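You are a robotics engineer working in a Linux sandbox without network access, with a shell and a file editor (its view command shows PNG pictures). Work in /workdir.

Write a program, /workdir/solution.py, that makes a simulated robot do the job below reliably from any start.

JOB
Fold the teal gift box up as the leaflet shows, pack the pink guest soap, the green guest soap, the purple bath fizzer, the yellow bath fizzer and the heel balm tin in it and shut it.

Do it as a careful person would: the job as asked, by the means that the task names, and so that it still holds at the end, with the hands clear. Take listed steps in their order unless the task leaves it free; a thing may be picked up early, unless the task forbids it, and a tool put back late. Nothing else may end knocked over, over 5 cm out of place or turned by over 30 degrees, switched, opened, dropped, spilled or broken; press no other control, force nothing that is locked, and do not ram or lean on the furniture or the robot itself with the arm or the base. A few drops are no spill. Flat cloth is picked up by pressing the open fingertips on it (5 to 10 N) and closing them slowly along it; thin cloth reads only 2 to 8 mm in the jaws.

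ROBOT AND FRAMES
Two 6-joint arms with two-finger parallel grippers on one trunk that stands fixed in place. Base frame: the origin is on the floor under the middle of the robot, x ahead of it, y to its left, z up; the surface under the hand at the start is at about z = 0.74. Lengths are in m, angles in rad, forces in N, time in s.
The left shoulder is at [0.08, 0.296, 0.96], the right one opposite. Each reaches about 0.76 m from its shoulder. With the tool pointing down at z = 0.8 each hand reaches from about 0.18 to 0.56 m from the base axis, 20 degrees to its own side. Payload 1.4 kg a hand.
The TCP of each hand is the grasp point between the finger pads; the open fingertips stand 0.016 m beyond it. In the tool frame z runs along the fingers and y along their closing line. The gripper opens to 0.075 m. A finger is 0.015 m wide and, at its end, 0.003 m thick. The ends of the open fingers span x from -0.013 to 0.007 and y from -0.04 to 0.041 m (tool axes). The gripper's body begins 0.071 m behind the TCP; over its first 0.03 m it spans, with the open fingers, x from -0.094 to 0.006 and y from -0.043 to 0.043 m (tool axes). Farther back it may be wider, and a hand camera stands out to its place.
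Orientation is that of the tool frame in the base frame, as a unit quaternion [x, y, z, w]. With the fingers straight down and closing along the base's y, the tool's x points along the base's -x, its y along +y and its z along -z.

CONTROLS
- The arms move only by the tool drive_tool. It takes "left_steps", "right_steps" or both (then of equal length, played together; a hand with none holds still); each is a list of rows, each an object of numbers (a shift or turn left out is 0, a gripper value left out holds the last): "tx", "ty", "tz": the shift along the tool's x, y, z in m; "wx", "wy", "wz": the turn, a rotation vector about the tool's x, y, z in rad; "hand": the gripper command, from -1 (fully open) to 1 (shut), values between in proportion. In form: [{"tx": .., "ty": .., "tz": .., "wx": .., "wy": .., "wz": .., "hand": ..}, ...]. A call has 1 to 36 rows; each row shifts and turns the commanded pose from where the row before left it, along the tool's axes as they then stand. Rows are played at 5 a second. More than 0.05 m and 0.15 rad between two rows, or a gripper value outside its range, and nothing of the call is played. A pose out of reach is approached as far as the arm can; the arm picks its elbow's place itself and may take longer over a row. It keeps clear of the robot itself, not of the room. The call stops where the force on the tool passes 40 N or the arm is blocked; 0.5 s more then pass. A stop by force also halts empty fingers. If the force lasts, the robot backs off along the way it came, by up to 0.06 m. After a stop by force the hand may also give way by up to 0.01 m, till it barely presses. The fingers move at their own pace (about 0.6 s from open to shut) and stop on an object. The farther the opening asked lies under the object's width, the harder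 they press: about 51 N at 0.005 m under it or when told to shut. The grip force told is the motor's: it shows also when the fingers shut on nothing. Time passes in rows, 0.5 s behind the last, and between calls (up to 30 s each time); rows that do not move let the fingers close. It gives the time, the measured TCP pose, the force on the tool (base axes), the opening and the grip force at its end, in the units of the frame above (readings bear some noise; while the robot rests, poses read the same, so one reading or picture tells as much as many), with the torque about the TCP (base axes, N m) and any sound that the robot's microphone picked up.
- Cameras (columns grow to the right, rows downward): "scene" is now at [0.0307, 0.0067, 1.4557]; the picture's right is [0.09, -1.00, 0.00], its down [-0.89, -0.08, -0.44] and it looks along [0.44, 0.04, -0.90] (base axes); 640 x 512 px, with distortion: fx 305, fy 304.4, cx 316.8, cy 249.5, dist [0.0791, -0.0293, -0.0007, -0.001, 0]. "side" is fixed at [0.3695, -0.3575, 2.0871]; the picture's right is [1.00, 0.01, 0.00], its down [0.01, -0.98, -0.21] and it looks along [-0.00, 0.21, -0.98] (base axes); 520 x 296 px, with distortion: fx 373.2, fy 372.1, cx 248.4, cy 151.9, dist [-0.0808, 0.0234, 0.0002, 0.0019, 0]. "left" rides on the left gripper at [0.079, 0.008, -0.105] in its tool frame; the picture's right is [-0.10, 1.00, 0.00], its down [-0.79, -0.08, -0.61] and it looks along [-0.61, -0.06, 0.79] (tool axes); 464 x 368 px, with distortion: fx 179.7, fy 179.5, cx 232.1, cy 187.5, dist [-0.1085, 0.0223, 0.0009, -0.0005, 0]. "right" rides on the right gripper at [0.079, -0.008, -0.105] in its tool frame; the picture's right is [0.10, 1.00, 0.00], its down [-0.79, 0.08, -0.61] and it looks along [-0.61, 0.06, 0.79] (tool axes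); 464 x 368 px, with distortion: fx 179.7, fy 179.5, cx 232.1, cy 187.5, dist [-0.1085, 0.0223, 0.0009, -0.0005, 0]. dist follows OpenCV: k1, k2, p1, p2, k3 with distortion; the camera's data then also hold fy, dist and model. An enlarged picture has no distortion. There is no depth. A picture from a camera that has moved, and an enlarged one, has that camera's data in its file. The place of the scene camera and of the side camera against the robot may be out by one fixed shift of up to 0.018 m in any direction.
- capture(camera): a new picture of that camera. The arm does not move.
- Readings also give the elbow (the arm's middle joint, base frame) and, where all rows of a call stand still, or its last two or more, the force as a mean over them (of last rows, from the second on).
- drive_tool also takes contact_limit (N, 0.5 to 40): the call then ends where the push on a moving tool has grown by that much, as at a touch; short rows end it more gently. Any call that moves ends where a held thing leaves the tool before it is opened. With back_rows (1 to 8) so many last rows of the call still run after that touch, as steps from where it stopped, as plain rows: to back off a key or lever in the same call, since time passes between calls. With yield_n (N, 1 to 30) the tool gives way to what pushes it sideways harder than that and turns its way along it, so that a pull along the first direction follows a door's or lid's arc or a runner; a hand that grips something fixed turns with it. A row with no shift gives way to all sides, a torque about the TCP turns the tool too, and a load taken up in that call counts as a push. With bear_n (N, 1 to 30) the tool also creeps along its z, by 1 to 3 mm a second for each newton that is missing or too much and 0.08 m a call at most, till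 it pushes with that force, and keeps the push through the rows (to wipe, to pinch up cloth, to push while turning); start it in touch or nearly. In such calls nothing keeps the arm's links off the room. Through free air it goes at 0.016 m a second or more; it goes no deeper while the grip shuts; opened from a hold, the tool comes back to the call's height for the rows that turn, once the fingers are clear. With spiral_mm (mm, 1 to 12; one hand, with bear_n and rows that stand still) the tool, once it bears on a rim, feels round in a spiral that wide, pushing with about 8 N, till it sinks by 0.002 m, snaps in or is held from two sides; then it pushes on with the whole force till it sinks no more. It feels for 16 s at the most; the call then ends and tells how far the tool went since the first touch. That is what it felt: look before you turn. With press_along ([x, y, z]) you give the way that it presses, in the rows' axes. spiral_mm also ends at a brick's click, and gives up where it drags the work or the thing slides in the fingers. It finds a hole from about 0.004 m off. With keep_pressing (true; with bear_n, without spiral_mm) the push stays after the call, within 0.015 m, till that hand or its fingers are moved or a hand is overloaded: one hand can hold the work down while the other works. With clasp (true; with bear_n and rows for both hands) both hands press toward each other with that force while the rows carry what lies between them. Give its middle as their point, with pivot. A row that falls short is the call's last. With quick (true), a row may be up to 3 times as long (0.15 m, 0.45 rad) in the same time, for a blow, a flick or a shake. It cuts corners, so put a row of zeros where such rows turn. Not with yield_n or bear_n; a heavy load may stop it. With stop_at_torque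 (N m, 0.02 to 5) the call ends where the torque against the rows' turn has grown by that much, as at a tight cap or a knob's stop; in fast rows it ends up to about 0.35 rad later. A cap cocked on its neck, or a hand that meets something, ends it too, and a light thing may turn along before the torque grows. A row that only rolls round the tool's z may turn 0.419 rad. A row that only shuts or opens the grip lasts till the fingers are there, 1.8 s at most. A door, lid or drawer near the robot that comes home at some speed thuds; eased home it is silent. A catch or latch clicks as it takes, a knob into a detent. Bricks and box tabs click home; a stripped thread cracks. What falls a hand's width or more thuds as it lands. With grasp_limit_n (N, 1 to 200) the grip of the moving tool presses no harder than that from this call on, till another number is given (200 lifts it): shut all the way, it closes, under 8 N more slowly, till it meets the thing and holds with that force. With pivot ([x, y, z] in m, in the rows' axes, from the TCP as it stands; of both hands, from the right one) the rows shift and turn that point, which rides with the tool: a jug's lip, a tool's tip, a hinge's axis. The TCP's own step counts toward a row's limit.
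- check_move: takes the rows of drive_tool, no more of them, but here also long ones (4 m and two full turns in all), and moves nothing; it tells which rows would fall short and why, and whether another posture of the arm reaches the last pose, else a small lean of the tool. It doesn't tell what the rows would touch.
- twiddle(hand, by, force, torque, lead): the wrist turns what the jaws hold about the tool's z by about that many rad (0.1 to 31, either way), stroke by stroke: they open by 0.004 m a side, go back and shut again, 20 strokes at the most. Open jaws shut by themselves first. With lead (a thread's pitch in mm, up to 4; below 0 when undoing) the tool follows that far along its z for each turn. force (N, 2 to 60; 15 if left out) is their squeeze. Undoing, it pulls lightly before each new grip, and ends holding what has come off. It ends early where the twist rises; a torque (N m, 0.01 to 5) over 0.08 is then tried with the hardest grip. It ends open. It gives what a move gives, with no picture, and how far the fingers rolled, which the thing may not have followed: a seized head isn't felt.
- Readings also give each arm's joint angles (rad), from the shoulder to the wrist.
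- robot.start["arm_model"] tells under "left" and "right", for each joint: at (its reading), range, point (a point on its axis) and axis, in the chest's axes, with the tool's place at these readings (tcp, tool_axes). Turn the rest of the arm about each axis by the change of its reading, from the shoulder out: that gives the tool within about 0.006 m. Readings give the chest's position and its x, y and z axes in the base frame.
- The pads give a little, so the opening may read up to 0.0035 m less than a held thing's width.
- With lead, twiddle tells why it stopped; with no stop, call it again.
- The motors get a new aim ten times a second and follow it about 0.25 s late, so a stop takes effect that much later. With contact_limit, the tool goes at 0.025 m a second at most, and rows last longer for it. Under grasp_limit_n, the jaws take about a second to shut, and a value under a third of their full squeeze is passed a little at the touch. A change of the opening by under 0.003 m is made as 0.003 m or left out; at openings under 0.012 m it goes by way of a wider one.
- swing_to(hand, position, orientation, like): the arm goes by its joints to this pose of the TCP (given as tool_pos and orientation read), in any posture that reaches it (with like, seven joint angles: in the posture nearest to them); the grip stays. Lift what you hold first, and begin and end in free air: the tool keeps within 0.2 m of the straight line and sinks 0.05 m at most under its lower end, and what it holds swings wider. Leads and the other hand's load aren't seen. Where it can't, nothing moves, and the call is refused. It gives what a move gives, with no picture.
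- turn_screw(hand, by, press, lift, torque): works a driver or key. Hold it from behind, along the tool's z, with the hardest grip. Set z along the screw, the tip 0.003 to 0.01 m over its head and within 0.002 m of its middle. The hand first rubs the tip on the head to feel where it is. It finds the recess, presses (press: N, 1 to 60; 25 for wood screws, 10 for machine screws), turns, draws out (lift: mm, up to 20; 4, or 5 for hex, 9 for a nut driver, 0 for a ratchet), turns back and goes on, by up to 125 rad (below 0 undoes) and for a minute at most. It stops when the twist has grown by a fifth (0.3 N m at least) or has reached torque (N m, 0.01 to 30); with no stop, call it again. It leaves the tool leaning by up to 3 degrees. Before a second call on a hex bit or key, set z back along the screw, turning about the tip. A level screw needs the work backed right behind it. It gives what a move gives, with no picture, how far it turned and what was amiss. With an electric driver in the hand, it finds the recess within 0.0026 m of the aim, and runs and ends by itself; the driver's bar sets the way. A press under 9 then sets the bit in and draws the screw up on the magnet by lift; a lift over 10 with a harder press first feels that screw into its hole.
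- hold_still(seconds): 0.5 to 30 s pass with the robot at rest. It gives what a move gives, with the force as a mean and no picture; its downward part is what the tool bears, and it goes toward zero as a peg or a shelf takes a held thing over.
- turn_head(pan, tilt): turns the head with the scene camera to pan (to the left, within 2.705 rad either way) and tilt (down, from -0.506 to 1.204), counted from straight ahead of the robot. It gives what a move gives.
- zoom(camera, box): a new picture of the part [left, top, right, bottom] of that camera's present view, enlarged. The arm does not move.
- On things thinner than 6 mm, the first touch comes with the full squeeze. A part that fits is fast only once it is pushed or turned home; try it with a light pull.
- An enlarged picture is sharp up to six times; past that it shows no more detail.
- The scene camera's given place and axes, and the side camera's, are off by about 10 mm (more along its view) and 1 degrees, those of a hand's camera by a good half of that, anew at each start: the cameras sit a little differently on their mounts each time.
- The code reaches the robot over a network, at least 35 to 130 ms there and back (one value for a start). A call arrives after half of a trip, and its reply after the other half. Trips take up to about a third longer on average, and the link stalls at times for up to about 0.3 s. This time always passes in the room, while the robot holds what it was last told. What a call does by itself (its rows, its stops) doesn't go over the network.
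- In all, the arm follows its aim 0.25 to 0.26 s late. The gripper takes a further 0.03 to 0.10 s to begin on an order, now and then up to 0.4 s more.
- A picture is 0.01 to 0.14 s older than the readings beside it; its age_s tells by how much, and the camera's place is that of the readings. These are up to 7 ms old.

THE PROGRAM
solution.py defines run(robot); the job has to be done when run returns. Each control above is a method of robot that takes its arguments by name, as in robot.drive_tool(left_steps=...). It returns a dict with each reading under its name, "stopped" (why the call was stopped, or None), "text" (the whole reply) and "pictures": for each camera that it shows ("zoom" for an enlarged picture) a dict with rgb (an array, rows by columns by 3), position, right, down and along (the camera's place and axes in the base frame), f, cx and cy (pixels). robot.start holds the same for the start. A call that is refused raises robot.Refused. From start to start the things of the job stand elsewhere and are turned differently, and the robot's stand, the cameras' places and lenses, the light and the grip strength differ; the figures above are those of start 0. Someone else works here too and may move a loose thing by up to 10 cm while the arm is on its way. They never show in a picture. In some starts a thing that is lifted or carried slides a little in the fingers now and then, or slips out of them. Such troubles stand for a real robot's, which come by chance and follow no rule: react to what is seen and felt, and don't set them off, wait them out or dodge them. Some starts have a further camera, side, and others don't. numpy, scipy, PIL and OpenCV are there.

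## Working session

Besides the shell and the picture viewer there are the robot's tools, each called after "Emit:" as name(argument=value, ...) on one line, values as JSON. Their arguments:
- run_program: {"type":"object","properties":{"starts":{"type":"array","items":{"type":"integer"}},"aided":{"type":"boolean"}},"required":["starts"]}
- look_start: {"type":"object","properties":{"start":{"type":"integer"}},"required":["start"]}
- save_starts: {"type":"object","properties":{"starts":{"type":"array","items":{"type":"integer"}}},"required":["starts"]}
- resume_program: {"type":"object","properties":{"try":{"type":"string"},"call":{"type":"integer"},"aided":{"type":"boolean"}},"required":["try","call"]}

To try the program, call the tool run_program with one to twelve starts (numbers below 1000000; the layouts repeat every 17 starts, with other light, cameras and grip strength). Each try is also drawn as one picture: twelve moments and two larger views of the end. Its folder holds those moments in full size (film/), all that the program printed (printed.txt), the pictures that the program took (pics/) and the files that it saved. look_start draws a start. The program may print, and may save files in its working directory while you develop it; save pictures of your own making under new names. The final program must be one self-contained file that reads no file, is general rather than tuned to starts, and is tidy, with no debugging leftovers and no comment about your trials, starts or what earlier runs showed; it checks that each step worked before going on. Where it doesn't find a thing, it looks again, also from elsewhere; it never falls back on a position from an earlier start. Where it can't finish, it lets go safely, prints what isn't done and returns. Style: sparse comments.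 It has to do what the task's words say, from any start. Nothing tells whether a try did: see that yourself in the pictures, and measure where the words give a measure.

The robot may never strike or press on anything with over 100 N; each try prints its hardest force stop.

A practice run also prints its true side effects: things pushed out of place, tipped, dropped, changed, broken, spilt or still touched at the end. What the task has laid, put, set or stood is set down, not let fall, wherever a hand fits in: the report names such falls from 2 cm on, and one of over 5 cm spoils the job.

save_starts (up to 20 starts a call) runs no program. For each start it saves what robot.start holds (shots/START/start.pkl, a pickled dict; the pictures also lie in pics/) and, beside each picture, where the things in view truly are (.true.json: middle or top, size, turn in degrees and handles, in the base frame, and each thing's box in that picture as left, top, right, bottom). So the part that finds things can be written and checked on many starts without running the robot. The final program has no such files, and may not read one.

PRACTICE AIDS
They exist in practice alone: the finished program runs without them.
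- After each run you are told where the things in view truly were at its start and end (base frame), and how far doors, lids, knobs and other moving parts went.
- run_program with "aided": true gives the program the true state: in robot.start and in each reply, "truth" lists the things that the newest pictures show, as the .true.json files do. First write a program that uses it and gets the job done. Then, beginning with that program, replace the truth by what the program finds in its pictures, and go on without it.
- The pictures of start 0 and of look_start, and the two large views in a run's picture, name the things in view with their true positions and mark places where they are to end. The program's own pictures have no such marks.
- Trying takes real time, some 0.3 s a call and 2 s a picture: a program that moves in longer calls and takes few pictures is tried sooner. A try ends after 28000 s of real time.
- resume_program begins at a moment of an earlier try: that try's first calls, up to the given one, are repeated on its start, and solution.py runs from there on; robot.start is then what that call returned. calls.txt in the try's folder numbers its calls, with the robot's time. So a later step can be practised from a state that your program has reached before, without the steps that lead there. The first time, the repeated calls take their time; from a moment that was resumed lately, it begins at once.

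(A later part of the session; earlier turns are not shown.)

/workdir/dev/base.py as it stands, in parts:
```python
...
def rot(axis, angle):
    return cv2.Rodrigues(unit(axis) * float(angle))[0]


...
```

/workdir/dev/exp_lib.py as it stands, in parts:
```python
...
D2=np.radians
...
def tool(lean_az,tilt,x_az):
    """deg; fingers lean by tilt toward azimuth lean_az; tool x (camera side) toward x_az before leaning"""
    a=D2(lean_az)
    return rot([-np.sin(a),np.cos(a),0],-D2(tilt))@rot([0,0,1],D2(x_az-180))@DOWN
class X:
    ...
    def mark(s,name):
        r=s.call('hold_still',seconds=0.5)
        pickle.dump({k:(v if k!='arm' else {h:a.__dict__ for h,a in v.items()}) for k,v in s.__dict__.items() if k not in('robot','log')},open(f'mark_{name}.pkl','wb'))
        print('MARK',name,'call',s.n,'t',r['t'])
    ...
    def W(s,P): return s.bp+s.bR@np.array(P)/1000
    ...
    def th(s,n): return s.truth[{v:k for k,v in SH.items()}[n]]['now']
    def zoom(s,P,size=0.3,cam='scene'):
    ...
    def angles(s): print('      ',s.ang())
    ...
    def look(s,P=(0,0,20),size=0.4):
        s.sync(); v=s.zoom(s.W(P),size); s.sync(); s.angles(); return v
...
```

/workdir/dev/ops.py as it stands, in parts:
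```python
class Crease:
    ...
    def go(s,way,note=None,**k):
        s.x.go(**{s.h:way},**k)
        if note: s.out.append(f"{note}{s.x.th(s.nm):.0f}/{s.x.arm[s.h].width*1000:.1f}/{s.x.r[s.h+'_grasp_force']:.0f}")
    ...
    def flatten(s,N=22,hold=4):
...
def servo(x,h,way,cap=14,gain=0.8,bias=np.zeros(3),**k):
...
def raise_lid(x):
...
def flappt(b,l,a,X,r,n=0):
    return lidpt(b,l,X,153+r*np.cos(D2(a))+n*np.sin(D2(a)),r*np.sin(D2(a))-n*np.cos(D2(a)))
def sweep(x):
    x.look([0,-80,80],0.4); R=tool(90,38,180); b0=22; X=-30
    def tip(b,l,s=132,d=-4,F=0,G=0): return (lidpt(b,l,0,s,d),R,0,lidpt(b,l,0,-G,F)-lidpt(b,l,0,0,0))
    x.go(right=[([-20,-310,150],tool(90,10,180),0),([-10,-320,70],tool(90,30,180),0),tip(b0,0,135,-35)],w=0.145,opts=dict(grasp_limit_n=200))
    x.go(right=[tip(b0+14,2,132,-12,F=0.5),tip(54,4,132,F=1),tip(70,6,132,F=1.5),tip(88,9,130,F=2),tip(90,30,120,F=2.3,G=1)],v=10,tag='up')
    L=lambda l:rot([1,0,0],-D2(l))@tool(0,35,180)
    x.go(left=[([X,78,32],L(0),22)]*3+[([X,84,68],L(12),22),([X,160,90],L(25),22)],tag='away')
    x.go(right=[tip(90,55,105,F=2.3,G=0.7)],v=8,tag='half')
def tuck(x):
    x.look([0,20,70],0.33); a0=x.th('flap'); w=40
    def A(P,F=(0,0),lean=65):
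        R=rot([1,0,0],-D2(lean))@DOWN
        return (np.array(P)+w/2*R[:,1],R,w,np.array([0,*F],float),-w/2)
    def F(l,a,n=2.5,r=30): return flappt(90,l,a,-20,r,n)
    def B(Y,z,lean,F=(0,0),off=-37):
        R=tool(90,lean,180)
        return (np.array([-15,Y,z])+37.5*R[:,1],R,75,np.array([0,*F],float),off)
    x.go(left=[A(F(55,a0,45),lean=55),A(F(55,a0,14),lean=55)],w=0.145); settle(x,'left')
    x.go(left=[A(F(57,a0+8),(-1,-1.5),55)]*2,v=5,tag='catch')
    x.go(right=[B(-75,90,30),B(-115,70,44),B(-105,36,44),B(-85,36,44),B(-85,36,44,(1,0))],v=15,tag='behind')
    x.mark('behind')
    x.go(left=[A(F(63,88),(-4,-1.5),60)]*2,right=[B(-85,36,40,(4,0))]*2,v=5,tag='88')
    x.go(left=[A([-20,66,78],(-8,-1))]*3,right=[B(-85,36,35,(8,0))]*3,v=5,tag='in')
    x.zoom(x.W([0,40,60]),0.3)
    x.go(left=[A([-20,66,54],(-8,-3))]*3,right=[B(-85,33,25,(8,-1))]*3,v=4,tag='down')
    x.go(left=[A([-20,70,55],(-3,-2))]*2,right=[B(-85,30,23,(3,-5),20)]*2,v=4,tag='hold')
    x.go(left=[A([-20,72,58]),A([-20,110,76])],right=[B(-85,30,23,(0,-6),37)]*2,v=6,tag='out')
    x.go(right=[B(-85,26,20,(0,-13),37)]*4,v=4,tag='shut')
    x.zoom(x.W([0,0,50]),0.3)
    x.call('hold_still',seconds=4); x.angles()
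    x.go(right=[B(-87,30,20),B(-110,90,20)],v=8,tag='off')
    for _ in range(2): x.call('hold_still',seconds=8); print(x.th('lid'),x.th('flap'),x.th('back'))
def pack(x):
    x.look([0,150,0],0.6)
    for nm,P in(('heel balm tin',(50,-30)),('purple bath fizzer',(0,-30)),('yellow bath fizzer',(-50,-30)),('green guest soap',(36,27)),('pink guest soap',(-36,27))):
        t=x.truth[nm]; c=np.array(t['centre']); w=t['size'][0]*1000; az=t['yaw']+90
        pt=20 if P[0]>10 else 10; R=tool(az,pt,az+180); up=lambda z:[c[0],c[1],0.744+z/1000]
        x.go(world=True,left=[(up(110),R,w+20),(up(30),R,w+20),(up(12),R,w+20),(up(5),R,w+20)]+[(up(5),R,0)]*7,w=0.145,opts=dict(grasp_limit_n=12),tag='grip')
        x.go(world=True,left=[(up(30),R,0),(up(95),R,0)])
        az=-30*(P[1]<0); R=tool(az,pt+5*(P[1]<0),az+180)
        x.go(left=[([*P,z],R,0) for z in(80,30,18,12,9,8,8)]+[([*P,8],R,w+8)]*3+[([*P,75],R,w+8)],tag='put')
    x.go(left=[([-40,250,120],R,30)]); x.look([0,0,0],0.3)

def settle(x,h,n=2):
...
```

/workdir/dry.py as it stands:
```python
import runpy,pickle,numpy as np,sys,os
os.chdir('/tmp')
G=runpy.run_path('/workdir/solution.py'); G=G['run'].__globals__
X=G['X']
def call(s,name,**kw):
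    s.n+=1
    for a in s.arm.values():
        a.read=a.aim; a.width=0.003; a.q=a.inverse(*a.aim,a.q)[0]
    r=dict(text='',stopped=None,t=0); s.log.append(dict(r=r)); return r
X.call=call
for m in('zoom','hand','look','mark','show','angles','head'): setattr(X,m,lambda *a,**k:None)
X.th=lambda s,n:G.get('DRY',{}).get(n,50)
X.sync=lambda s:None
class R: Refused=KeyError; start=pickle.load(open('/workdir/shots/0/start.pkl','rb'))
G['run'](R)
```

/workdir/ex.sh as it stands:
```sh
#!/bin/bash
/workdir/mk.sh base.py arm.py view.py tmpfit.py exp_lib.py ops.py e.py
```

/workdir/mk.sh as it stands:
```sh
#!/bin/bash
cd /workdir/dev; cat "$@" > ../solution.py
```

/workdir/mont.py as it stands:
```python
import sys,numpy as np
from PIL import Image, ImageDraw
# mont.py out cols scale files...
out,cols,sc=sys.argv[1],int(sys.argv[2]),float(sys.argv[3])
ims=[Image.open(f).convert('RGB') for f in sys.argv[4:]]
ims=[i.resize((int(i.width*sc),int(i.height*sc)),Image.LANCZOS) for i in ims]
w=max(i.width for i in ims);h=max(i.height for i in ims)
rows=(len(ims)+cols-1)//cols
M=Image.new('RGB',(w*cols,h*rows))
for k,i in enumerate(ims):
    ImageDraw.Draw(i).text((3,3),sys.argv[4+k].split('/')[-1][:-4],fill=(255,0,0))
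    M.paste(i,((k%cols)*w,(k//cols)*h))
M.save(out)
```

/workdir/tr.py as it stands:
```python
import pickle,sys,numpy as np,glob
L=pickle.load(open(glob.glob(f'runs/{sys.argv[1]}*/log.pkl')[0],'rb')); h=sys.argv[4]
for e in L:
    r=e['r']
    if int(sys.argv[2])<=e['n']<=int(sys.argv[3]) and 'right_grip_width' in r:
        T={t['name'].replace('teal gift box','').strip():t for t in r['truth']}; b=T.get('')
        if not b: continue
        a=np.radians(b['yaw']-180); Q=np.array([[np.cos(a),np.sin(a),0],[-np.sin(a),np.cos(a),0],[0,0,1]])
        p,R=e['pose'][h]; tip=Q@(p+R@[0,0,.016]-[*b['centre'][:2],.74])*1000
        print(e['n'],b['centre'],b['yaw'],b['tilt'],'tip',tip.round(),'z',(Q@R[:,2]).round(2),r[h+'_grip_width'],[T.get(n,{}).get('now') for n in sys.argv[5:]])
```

```bash
cd /workdir; python mont.py /tmp/m.png 2 0.7 $(ls runs/081_start0/pics/*.png | tail -4 | head -2)
```

```text
(no output)
```

View /tmp/m.png

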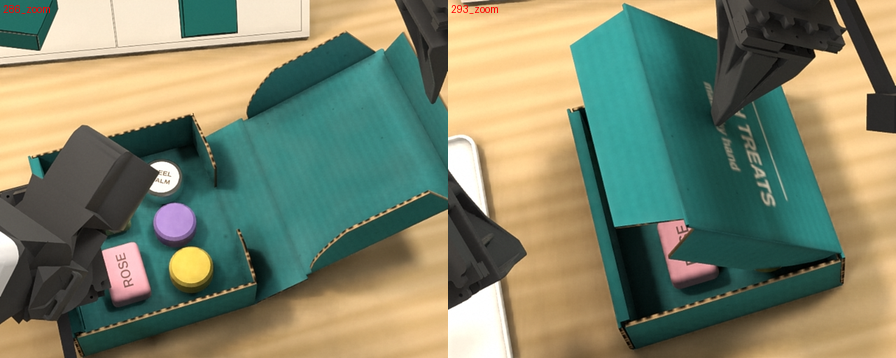

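```bash
cd /workdir; python tr.py 081 204 244 right 'left lid wing' 'right lid wing' | cut -d' ' -f1,16- | awk '{print $1,$(NF-1),$NF}' | uniq -f1; python tr.py 074 188 204 right 'left lid wing' 'right lid wing'| awk '{print $1,$(NF-1),$NF}' | uniq -f1
```

```text
205 [76.0, 95.7]
209 [None, None]
211 [76.0, 95.6]
216 [None, None]
217 [76.0, 95.6]
219 [None, None]
220 [76.0, 95.6]
222 [None, None]
223 [None, 95.6]
225 [None, None]
226 [76.0, 95.6]
228 [None, None]
229 [76.0, 95.6]
233 [None, None]
234 [None, 95.6]
241 [76.1, None]
242 [76.1, 95.6]
188 [94.5, 95.8]
191 [94.5, 95.7]
193 [90.8, 95.7]
194 [87.7, 95.7]
198 [75.4, 95.7]
199 [76.0, 95.7]
```

```bash
cd /workdir
python - <<'E'
s=open('dev/ops.py').read()
a=s.index("    x.go(right=[tip(b0+14,2,132"); b=s.index("def tuck")
s=s[:a]+'''    x.go(right=[tip(b0+14,2,132,-12,F=0.5),tip(54,4,132,F=1),tip(70,6,132,F=1.5),tip(88,9,130,F=2),tip(90,14,130,F=2.3)],v=10,tag='up')
    x.call('hold_still',seconds=4)
    x.go(right=[tip(70,3,135),tip(45,0,138)],v=15,tag='ease')
    L=lambda l:rot([1,0,0],-D2(l))@tool(0,35,180); S=tool(-90,60,180)
    x.go(left=[([X,78,32],L(0),22)]*3+[([X,80,70],L(0),22),([-10,120,70],S,0),([-10,100,44],S,0),([-10,85,44],S,0)],w=0.145,tag='stop')
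    for b,l,s,F in((70,3,136,1),(88,6,132,1.8),(90,20,126,2.3),(90,35,118,2.3),(90,55,108,2.3)):
        x.go(right=[tip(b,l,s,F=F,G=0.4*F)],v=10,tag=f'{b+l}')
'''+s[b:]
open('dev/ops.py','w').write(s)
E
cat > dev/e.py <<'E'
RESUME='081_start0/mark_packed.pkl'
DRY=dict(flap=60,wingF=76,lid=55)
def main(x):
    x.look([0,-200,20],0.4)
    c=Crease(x,'wingF',(87.3,-225),0,42.9,270,most=55); c.flatten(); print(*c.out)
    raise_lid(x)
    x.mark('raised')
    sweep(x)
    x.look([0,20,70],0.33)
    x.mark('half')
    if x.th('lid')>48: tuck(x)
E
./ex.sh; python dry.py | grep '!!' | head
```

```text
(no output)
```

Emit:
resume_program(try="081_start0", call=231, aided=true)

```text
start 0: the program ran to its end; ended at 707 s after 52 calls; force stops 0; side effects: gift box lid is still touched; gift box roll is still touched; picture: runs/082_start0/film.png
truly, at the start (base frame, m): teal gift box middle [0.372, -0.137, 0.741], turned 171.0 degrees; pink guest soap middle [0.31, 0.22, 0.753], turned -87.0 degrees; teal gift box inside top [0.372, -0.139, 0.743], turned 171.0 degrees; green guest soap middle [0.392, 0.138, 0.753], turned -87.0 degrees; purple bath fizzer middle [0.31, 0.138, 0.753], turned -90.0 degrees; yellow bath fizzer middle [0.392, 0.22, 0.753], turned -90.0 degrees; heel balm tin middle [0.472, 0.18, 0.753], turned -90.0 degrees; teal gift box front wall middle [0.389, -0.031, 0.741], turned to -0.0 degrees (shut 90.0, open 0.0); teal gift box right side middle [0.256, -0.118, 0.741], turned to 0.0 degrees (shut 90.0, open 0.0); teal gift box right front ear middle [0.273, -0.012, 0.741], turned to -0.0 degrees (shut 90.0, open 0.0); teal gift box wall top middle [0.393, -0.003, 0.741], turned to -0.0 degrees (shut 90.0, open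 0.0); teal gift box inner wall middle [0.398, 0.026, 0.741], turned to -0.0 degrees (shut 90.0, open 0.0); teal gift box back wall middle [0.355, -0.243, 0.741], turned to -0.0 degrees (shut 90.0, open 0.0); teal gift box right back ear middle [0.239, -0.224, 0.741], turned to 0.0 degrees (shut 90.0, open 0.0); teal gift box left side middle [0.488, -0.156, 0.741], turned to 0.0 degrees (shut 90.0, open 0.0); teal gift box left front ear middle [0.504, -0.049, 0.741], turned to -0.0 degrees (shut 90.0, open 0.0)
truly, at the end (base frame, m): teal gift box middle [0.387, -0.032, 0.741], turned 179.0 degrees; pink guest soap middle [0.354, -0.007, 0.752], turned -91.0 degrees; teal gift box inside top [0.387, -0.034, 0.743], turned 179.0 degrees; green guest soap middle [0.428, -0.009, 0.752], turned -91.0 degrees; purple bath fizzer middle [0.389, -0.065, 0.752], turned -120.0 degrees; yellow bath fizzer middle [0.34, -0.065, 0.752], turned -119.0 degrees; heel balm tin middle [0.439, -0.066, 0.752], turned -120.0 degrees; teal gift box wall top middle [0.388, 0.046, 0.793], turned to 90.3 degrees (shut 90.0, open 0.0); teal gift box lid middle [0.386, -0.117, 0.862], turned to 39.9 degrees (shut 90.0, open 0.0); teal gift box inner wall middle [0.388, 0.042, 0.767], turned to 88.9 degrees (shut 90.0, open 0.0); teal gift box front wall middle [0.388, 0.05, 0.767], turned to 89.4 degrees (shut 90.0, open 0.0); teal gift box right front ear middle [0.325, 0.047, 0.767], turned to 89.6 degrees (shut 90.0, open 0.0); teal gift box back wall middle [0.386, -0.125, 0.765], turned to 64.2 degrees (shut 90.0, open 0.0); teal gift box right lid wing middle [0.301, -0.097, 0.86], turned to 95.4 degrees (shut 90.0, open 0.0); teal gift box right side middle [0.295, -0.031, 0.767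], turned to 89.3 degrees (shut 90.0, open 0.0); teal gift box right back ear middle [0.323, -0.111, 0.767], turned to 87.8 degrees (shut 90.0, open 0.0)
truly, parts that move: teal gift box front wall turns from 90 (shut) to 0 (open) degrees: -0 at the start, -0 to 90.6 on the way, 89.4 at the end; teal gift box right side turns from 90 (shut) to 0 (open) degrees: 0 at the start, 0 to 89.3 on the way, 89.3 at the end; teal gift box right front ear turns from 90 (shut) to 0 (open) degrees: -0 at the start, -0 to 90.5 on the way, 89.6 at the end; teal gift box wall top turns from 90 (shut) to 0 (open) degrees: -0 at the start, -0 to 90.8 on the way, 90.3 at the end; teal gift box inner wall turns from 90 (shut) to 0 (open) degrees: -0 at the start, -0 to 90.4 on the way, 88.9 at the end; teal gift box back wall turns from 90 (shut) to 0 (open) degrees: -0 at the start, -0.1 to 90.9 on the way, 64.2 at the end; teal gift box right back ear turns from 90 (shut) to 0 (open) degrees: 0 at the start, 0 to 101 on the way, 87.8 at the end; teal gift box left side turns from 90 (shut) to 0 (open) degrees: 0 at the start, 0 to 89.5 on the way, 89.5 at the end
 -4.   5.  -1.] [-0.4  0.3 -2.5]
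  settle [ 2.  3. -5.  1.  3. -1.] [-1.3 -0.3 -0.1]
,94/58.9/0 ,117/44.2/0 ,139/31.5/0 ,160/21.2/0 ,172/16.3/0 ,172/17.5/1 =103/71.5/0
       [390 -85 0 t0] wingF=103
#246 hold l -29,77,36 e=1,-1,4 F=1,0,8 w=9.0/42 [390 -87 1 t0]  
#247 flap r -25,-300,24 e=-0,-1,-1 F=0,-0,1 w=2.5/22 [390 -87 1 t0]  
#248 lift r -27,-147,216 e=-2,-0,1 F=1,-1,-0 w=2.5/21 [390 -87 1 t0] lid=12 flap=42 
#251 free r -25,-267,161 e=-0,-0,-3 F=-2,1,-2 w=30.6/0 [390 -87 0 t0] lid=-0 flap=59 
MARK raised call 252 t 630.2
       [390 -87 0 t0] 
#255 up r 0,-52,180 e=0,2,1 F=6,-2,0 w=0.0/34 [390 -87 0 t0] lid=14 
#257 ease r 0,-216,134 e=0,2,2 F=-1,1,-1 w=0.0/34 [390 -87 0 t0] lid=1 
#258 stop l -11,87,47 e=-1,2,3 F=-2,2,2 w=0.0/32 [390 -88 0 t0]  
#259 73 r -1,-142,177 e=-1,1,-1 F=1,-1,-1 w=0.0/34 [390 -88 0 t0] lid=3 
#260 94 r -0,-76,182 e=-0,2,-2 F=-3,-1,-1 w=0.0/34 [390 -88 0 t0] lid=6 
#261 110 r 1,-43,172 e=1,-0,0 F=-1,-1,1 w=0.0/35 [390 -88 0 t0] lid=19 
#262 125 r 0,-17,153 e=0,0,1 F=-0,-1,2 w=0.0/34 [390 -88 0 t0] lid=34 
#263 145 r -0,5,119 e=-0,0,2 F=-0,-2,2 w=0.0/34 [390 -88 0 t0] back=90 lid=54 
       [390 -88 0 t0] 
MARK half call 265 t 660.9
       [390 -88 0 t0] 
  settle [ 2. 11. -2. -1.  2. -1.] [0.6 0.4 4.3]
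  settle [ 2.  3. -8.  6. -2. -1.] [-0.6  1.2 -0.6]
#269 catch l -20,85,105 e=0,1,1 F=-0,0,3 w=40.0/0 [390 -91 0 t0] lid=56 flap=70 
#270 behind r -14,-58,63 e=1,-0,1 F=2,-2,0 w=75.0/0 [390 -90 0 t0] earBF=90 flap=67 earBN=90 
MARK behind call 271 t 670.4
#272 88 l -20,80,81 e=-0,-2,1 F=-0,2,2 w=39.8/0 [389 -84 0 t0] lid=58 flap=106 
#272 88 r -15,-52,64 e=-0,5,4 F=1,-3,-0 w=75.0/0 [389 -84 0 t0]  
#273 in l -19,67,71 e=1,-7,11 F=-0,4,3 w=39.8/0 [388 -66 0 t0] inner=90 lid=54 flap=129 top=89 
#273 in r -16,-35,70 e=-1,19,13 F=-0,-4,1 w=74.7/0 [388 -66 0 t0]  
#275 down l -20,67,70 e=0,-7,34 F=-3,10,15 w=37.5/0 [388 -66 0 t0] flap=127 earBN=101 
#275 down r -17,-36,73 e=-2,15,24 F=-0,-13,10 w=74.5/0 [388 -66 0 t0]  
#276 hold l -19,68,70 e=1,-11,33 F=-1,2,10 w=37.5/0 [388 -66 0 t0] flap=125 
#276 hold r -17,-36,73 e=-2,15,28 F=-1,-8,15 w=75.0/0 [388 -66 0 t0]  
#277 out l -18,108,73 e=2,-10,16 F=1,-5,1 w=39.3/0 [388 -35 0 t0] back=83 lid=62 flap=85 earBN=89 
#277 out r -13,-40,60 e=2,10,15 F=0,-0,10 w=75.0/0 [388 -35 0 t0]  
#278 shut r -14,-39,60 e=1,11,21 F=-0,-3,22 w=75.0/0 [388 -35 0 t0]  
       [388 -35 0 t0] 
#281 off r -18,-73,99 e=-3,2,-4 F=0,0,-1 w=75.0/0 [387 -33 -1 t0] back=65 lid=40 
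39.9 84.5 64.4
39.9 84.5 64.2
```

```bash
cd /workdir; python mont.py /tmp/m.png 3 0.7 $(ls runs/082_start0/pics/*.png | tail -3); python tr.py 082 266 281 left lid 'lid flap' 'back wall' 'left lid wing' 'right lid wing'
```

```text
267 [0.39, -0.091, 0.741] -180.0 0 tip [-18.  92. 129.] z [ 0.   -0.82 -0.57] 0.04 [54.8, 47.8, 90.5, 102.5, 95.6]
268 [0.39, -0.091, 0.741] -180.0 0 tip [-20.  92. 124.] z [ 0.   -0.82 -0.57] 0.04 [54.8, 47.8, 90.5, 102.5, 95.6]
269 [0.39, -0.091, 0.741] -180.0 0 tip [-19.  88. 105.] z [ 0.   -0.82 -0.58] 0.04 [56.0, 70.0, 90.4, 102.5, 95.6]
270 [0.39, -0.09, 0.741] -180.0 0 tip [-19.  87. 105.] z [ 0.   -0.82 -0.58] 0.04 [57.3, 66.9, 90.5, None, 95.6]
271 [0.39, -0.09, 0.741] -180.0 0 tip [-19.  87. 105.] z [ 0.   -0.82 -0.58] 0.04 [57.3, 66.9, 90.5, None, 95.6]
272 [0.389, -0.084, 0.741] -180.0 0 tip [-18.  76.  81.] z [ 0.01 -0.86 -0.51] 0.0398 [58.4, 105.7, 90.4, None, None]
273 [0.388, -0.066, 0.741] -180.0 0 tip [-16.  45.  71.] z [-0.   -0.91 -0.41] 0.0398 [54.2, 128.6, 90.5, None, 95.6]
275 [0.388, -0.066, 0.741] -180.0 0 tip [-17.  45.  70.] z [-0.03 -0.94 -0.35] 0.0375 [54.2, 127.0, 90.9, None, 95.6]
276 [0.388, -0.066, 0.741] -180.0 0 tip [-16.  46.  70.] z [-0.03 -0.94 -0.35] 0.0375 [54.1, 125.4, 90.9, None, 95.6]
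277 [0.388, -0.035, 0.741] 180.0 0 tip [-15.  55.  73.] z [-0.01 -0.93 -0.37] 0.0393 [61.8, 85.0, 82.6, None, None]
278 [0.388, -0.035, 0.741] 180.0 0 tip [-15.  56.  73.] z [-0.01 -0.93 -0.37] 0.0389 [62.0, 84.5, 82.6, None, None]
280 [0.388, -0.035, 0.741] 180.0 0 tip [-15.  56.  73.] z [-0.01 -0.93 -0.37] 0.0389 [62.0, 84.5, 82.6, None, 95.4]
281 [0.387, -0.033, 0.741] 179.0 0 tip [-15.  56.  74.] z [ 0.   -0.93 -0.37] 0.0396 [39.9, None, 64.7, 102.5, 95.4]
```

View /tmp/m.png

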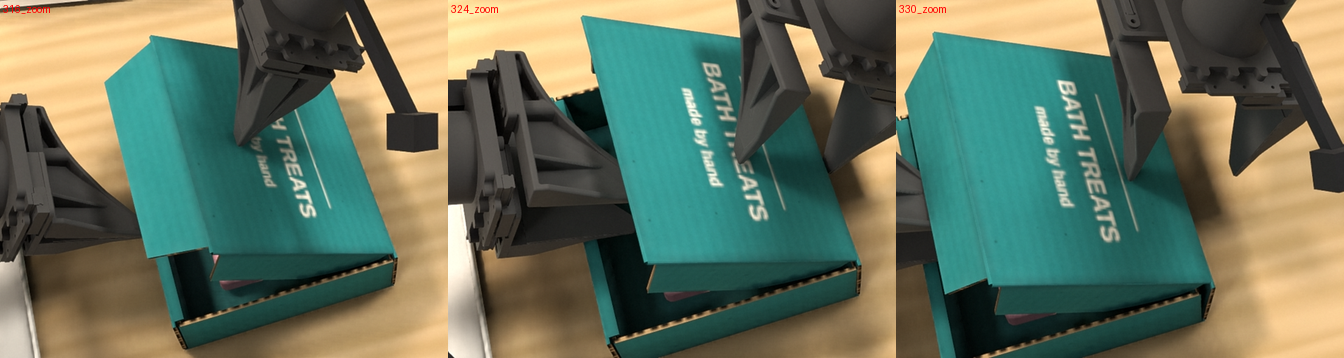

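```bash
cd /workdir
python - <<'E'
s=open('dev/ops.py').read()
a=s.index("def tuck"); b=s.index("def pack")
s=s[:a]+'''def tuck(x):
    x.look([0,20,70],0.33); a0=60; X=-10
    def L(P,F=(0,0),lean=23,w=49,k=1,off=None):
        R=rot([1,0,0],-D2(lean))@tool(0,20,180)
        return (np.array(P)-k*w/2*R[:,1],R,w,np.array([0,*F],float),k*w/2 if off is None else off)
    def F(l,a,n=2.5,r=28): return flappt(90,l,a,X,r,n)
    def B(Y,z,F=0): return ([0,Y,z],tool(90,38,180),0,[0,F,0])
    x.go(left=[([X,125,55],tool(-90,60,180),0),L([X,135,135],lean=40),L(F(55,a0,20),lean=40),L(F(55,a0,10),lean=40)],w=0.145); settle(x,'left')
    x.go(left=[L(F(56,a0+10),(-0.7,-1.5),40)]*2,v=5,tag='catch')
    x.go(right=[B(-40,120),B(-105,70),B(-100,42),B(-85,42),B(-85,42,0.5)],v=15,tag='behind')
    def anchor():
        x.bp=x.bp+x.bR[:,1]*(x.B(x.arm['right'].tip)[1]+84.5)/1000
    x.go(left=[L(F(60,88),(-2.5,-1),28)]*2,right=[B(-85,42,1.5)]*2,v=5,tag='88'); anchor()
    x.go(left=[L(F(64,104),(-3.5,-1))]*2,right=[B(-85,42,2.5)]*2,v=5,tag='104'); anchor()
    b=servo(x,'left',[L(F(66,104),(-3.5,-1.5)),L(F(69,104),(-3.5,-1.5))],v=4); anchor()
    x.zoom(x.W([0,40,60]),0.3)
    b=servo(x,'left',[L([X,68,65],(-3.5,-2)),L([X,68,55],(-3.5,-2))],v=4,bias=b)
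    x.smooth=True
    x.go(left=[L([X,24,72],(0,-3),12,72,-1)]*2,right=[B(-86,42)]*2,v=4,w=0.05,tag='out')
    x.smooth=False
    x.go(left=[L([X,26,53],(0,-4),12,72,-1)]+[L([X,26,53],(0,-9),12,72,-1)]*3,v=4,tag='shut')
    x.zoom(x.W([0,0,50]),0.3)
    x.call('hold_still',seconds=4); x.angles()
    x.go(left=[L([X,26,60],(0,0),12,72,-1),L([X,40,100],(0,0),12,72,-1),L([X,200,120],(0,0),12,72,-1)],right=[B(-100,44),B(-200,100)],v=10,tag='off')
    x.zoom(x.W([0,0,50]),0.3)
    for _ in range(3): print(x.th('lid'),x.th('flap'),x.th('back')); x.call('hold_still',seconds=10)
'''+s[b:]
open('dev/ops.py','w').write(s)
E
cat > dev/e.py <<'E'
RESUME='082_start0/mark_half.pkl'
DRY=dict(flap=60,wingF=76,lid=55)
def main(x):
    tuck(x)
E
./ex.sh; python dry.py | grep '!!' | head
```

```text
(no output)
```

```bash
cd /workdir && wc -l dev/*.py && cat dev/e.py
```

```text
  137 dev/arm.py
   63 dev/base.py
   41 dev/box.py
    4 dev/e.py
   20 dev/e1.py
   43 dev/e2.py
   18 dev/errfit.py
   34 dev/errfit2.py
  148 dev/exp_lib.py
   74 dev/flatfit.py
   33 dev/guardfit.py
   19 dev/kp.py
  225 dev/ops.py
   26 dev/reach.py
   27 dev/rect0.py
   29 dev/tmpfit.py
   62 dev/view.py
 1003 total
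RESUME='082_start0/mark_half.pkl'
DRY=dict(flap=60,wingF=76,lid=55)
def main(x):
    tuck(x)
```

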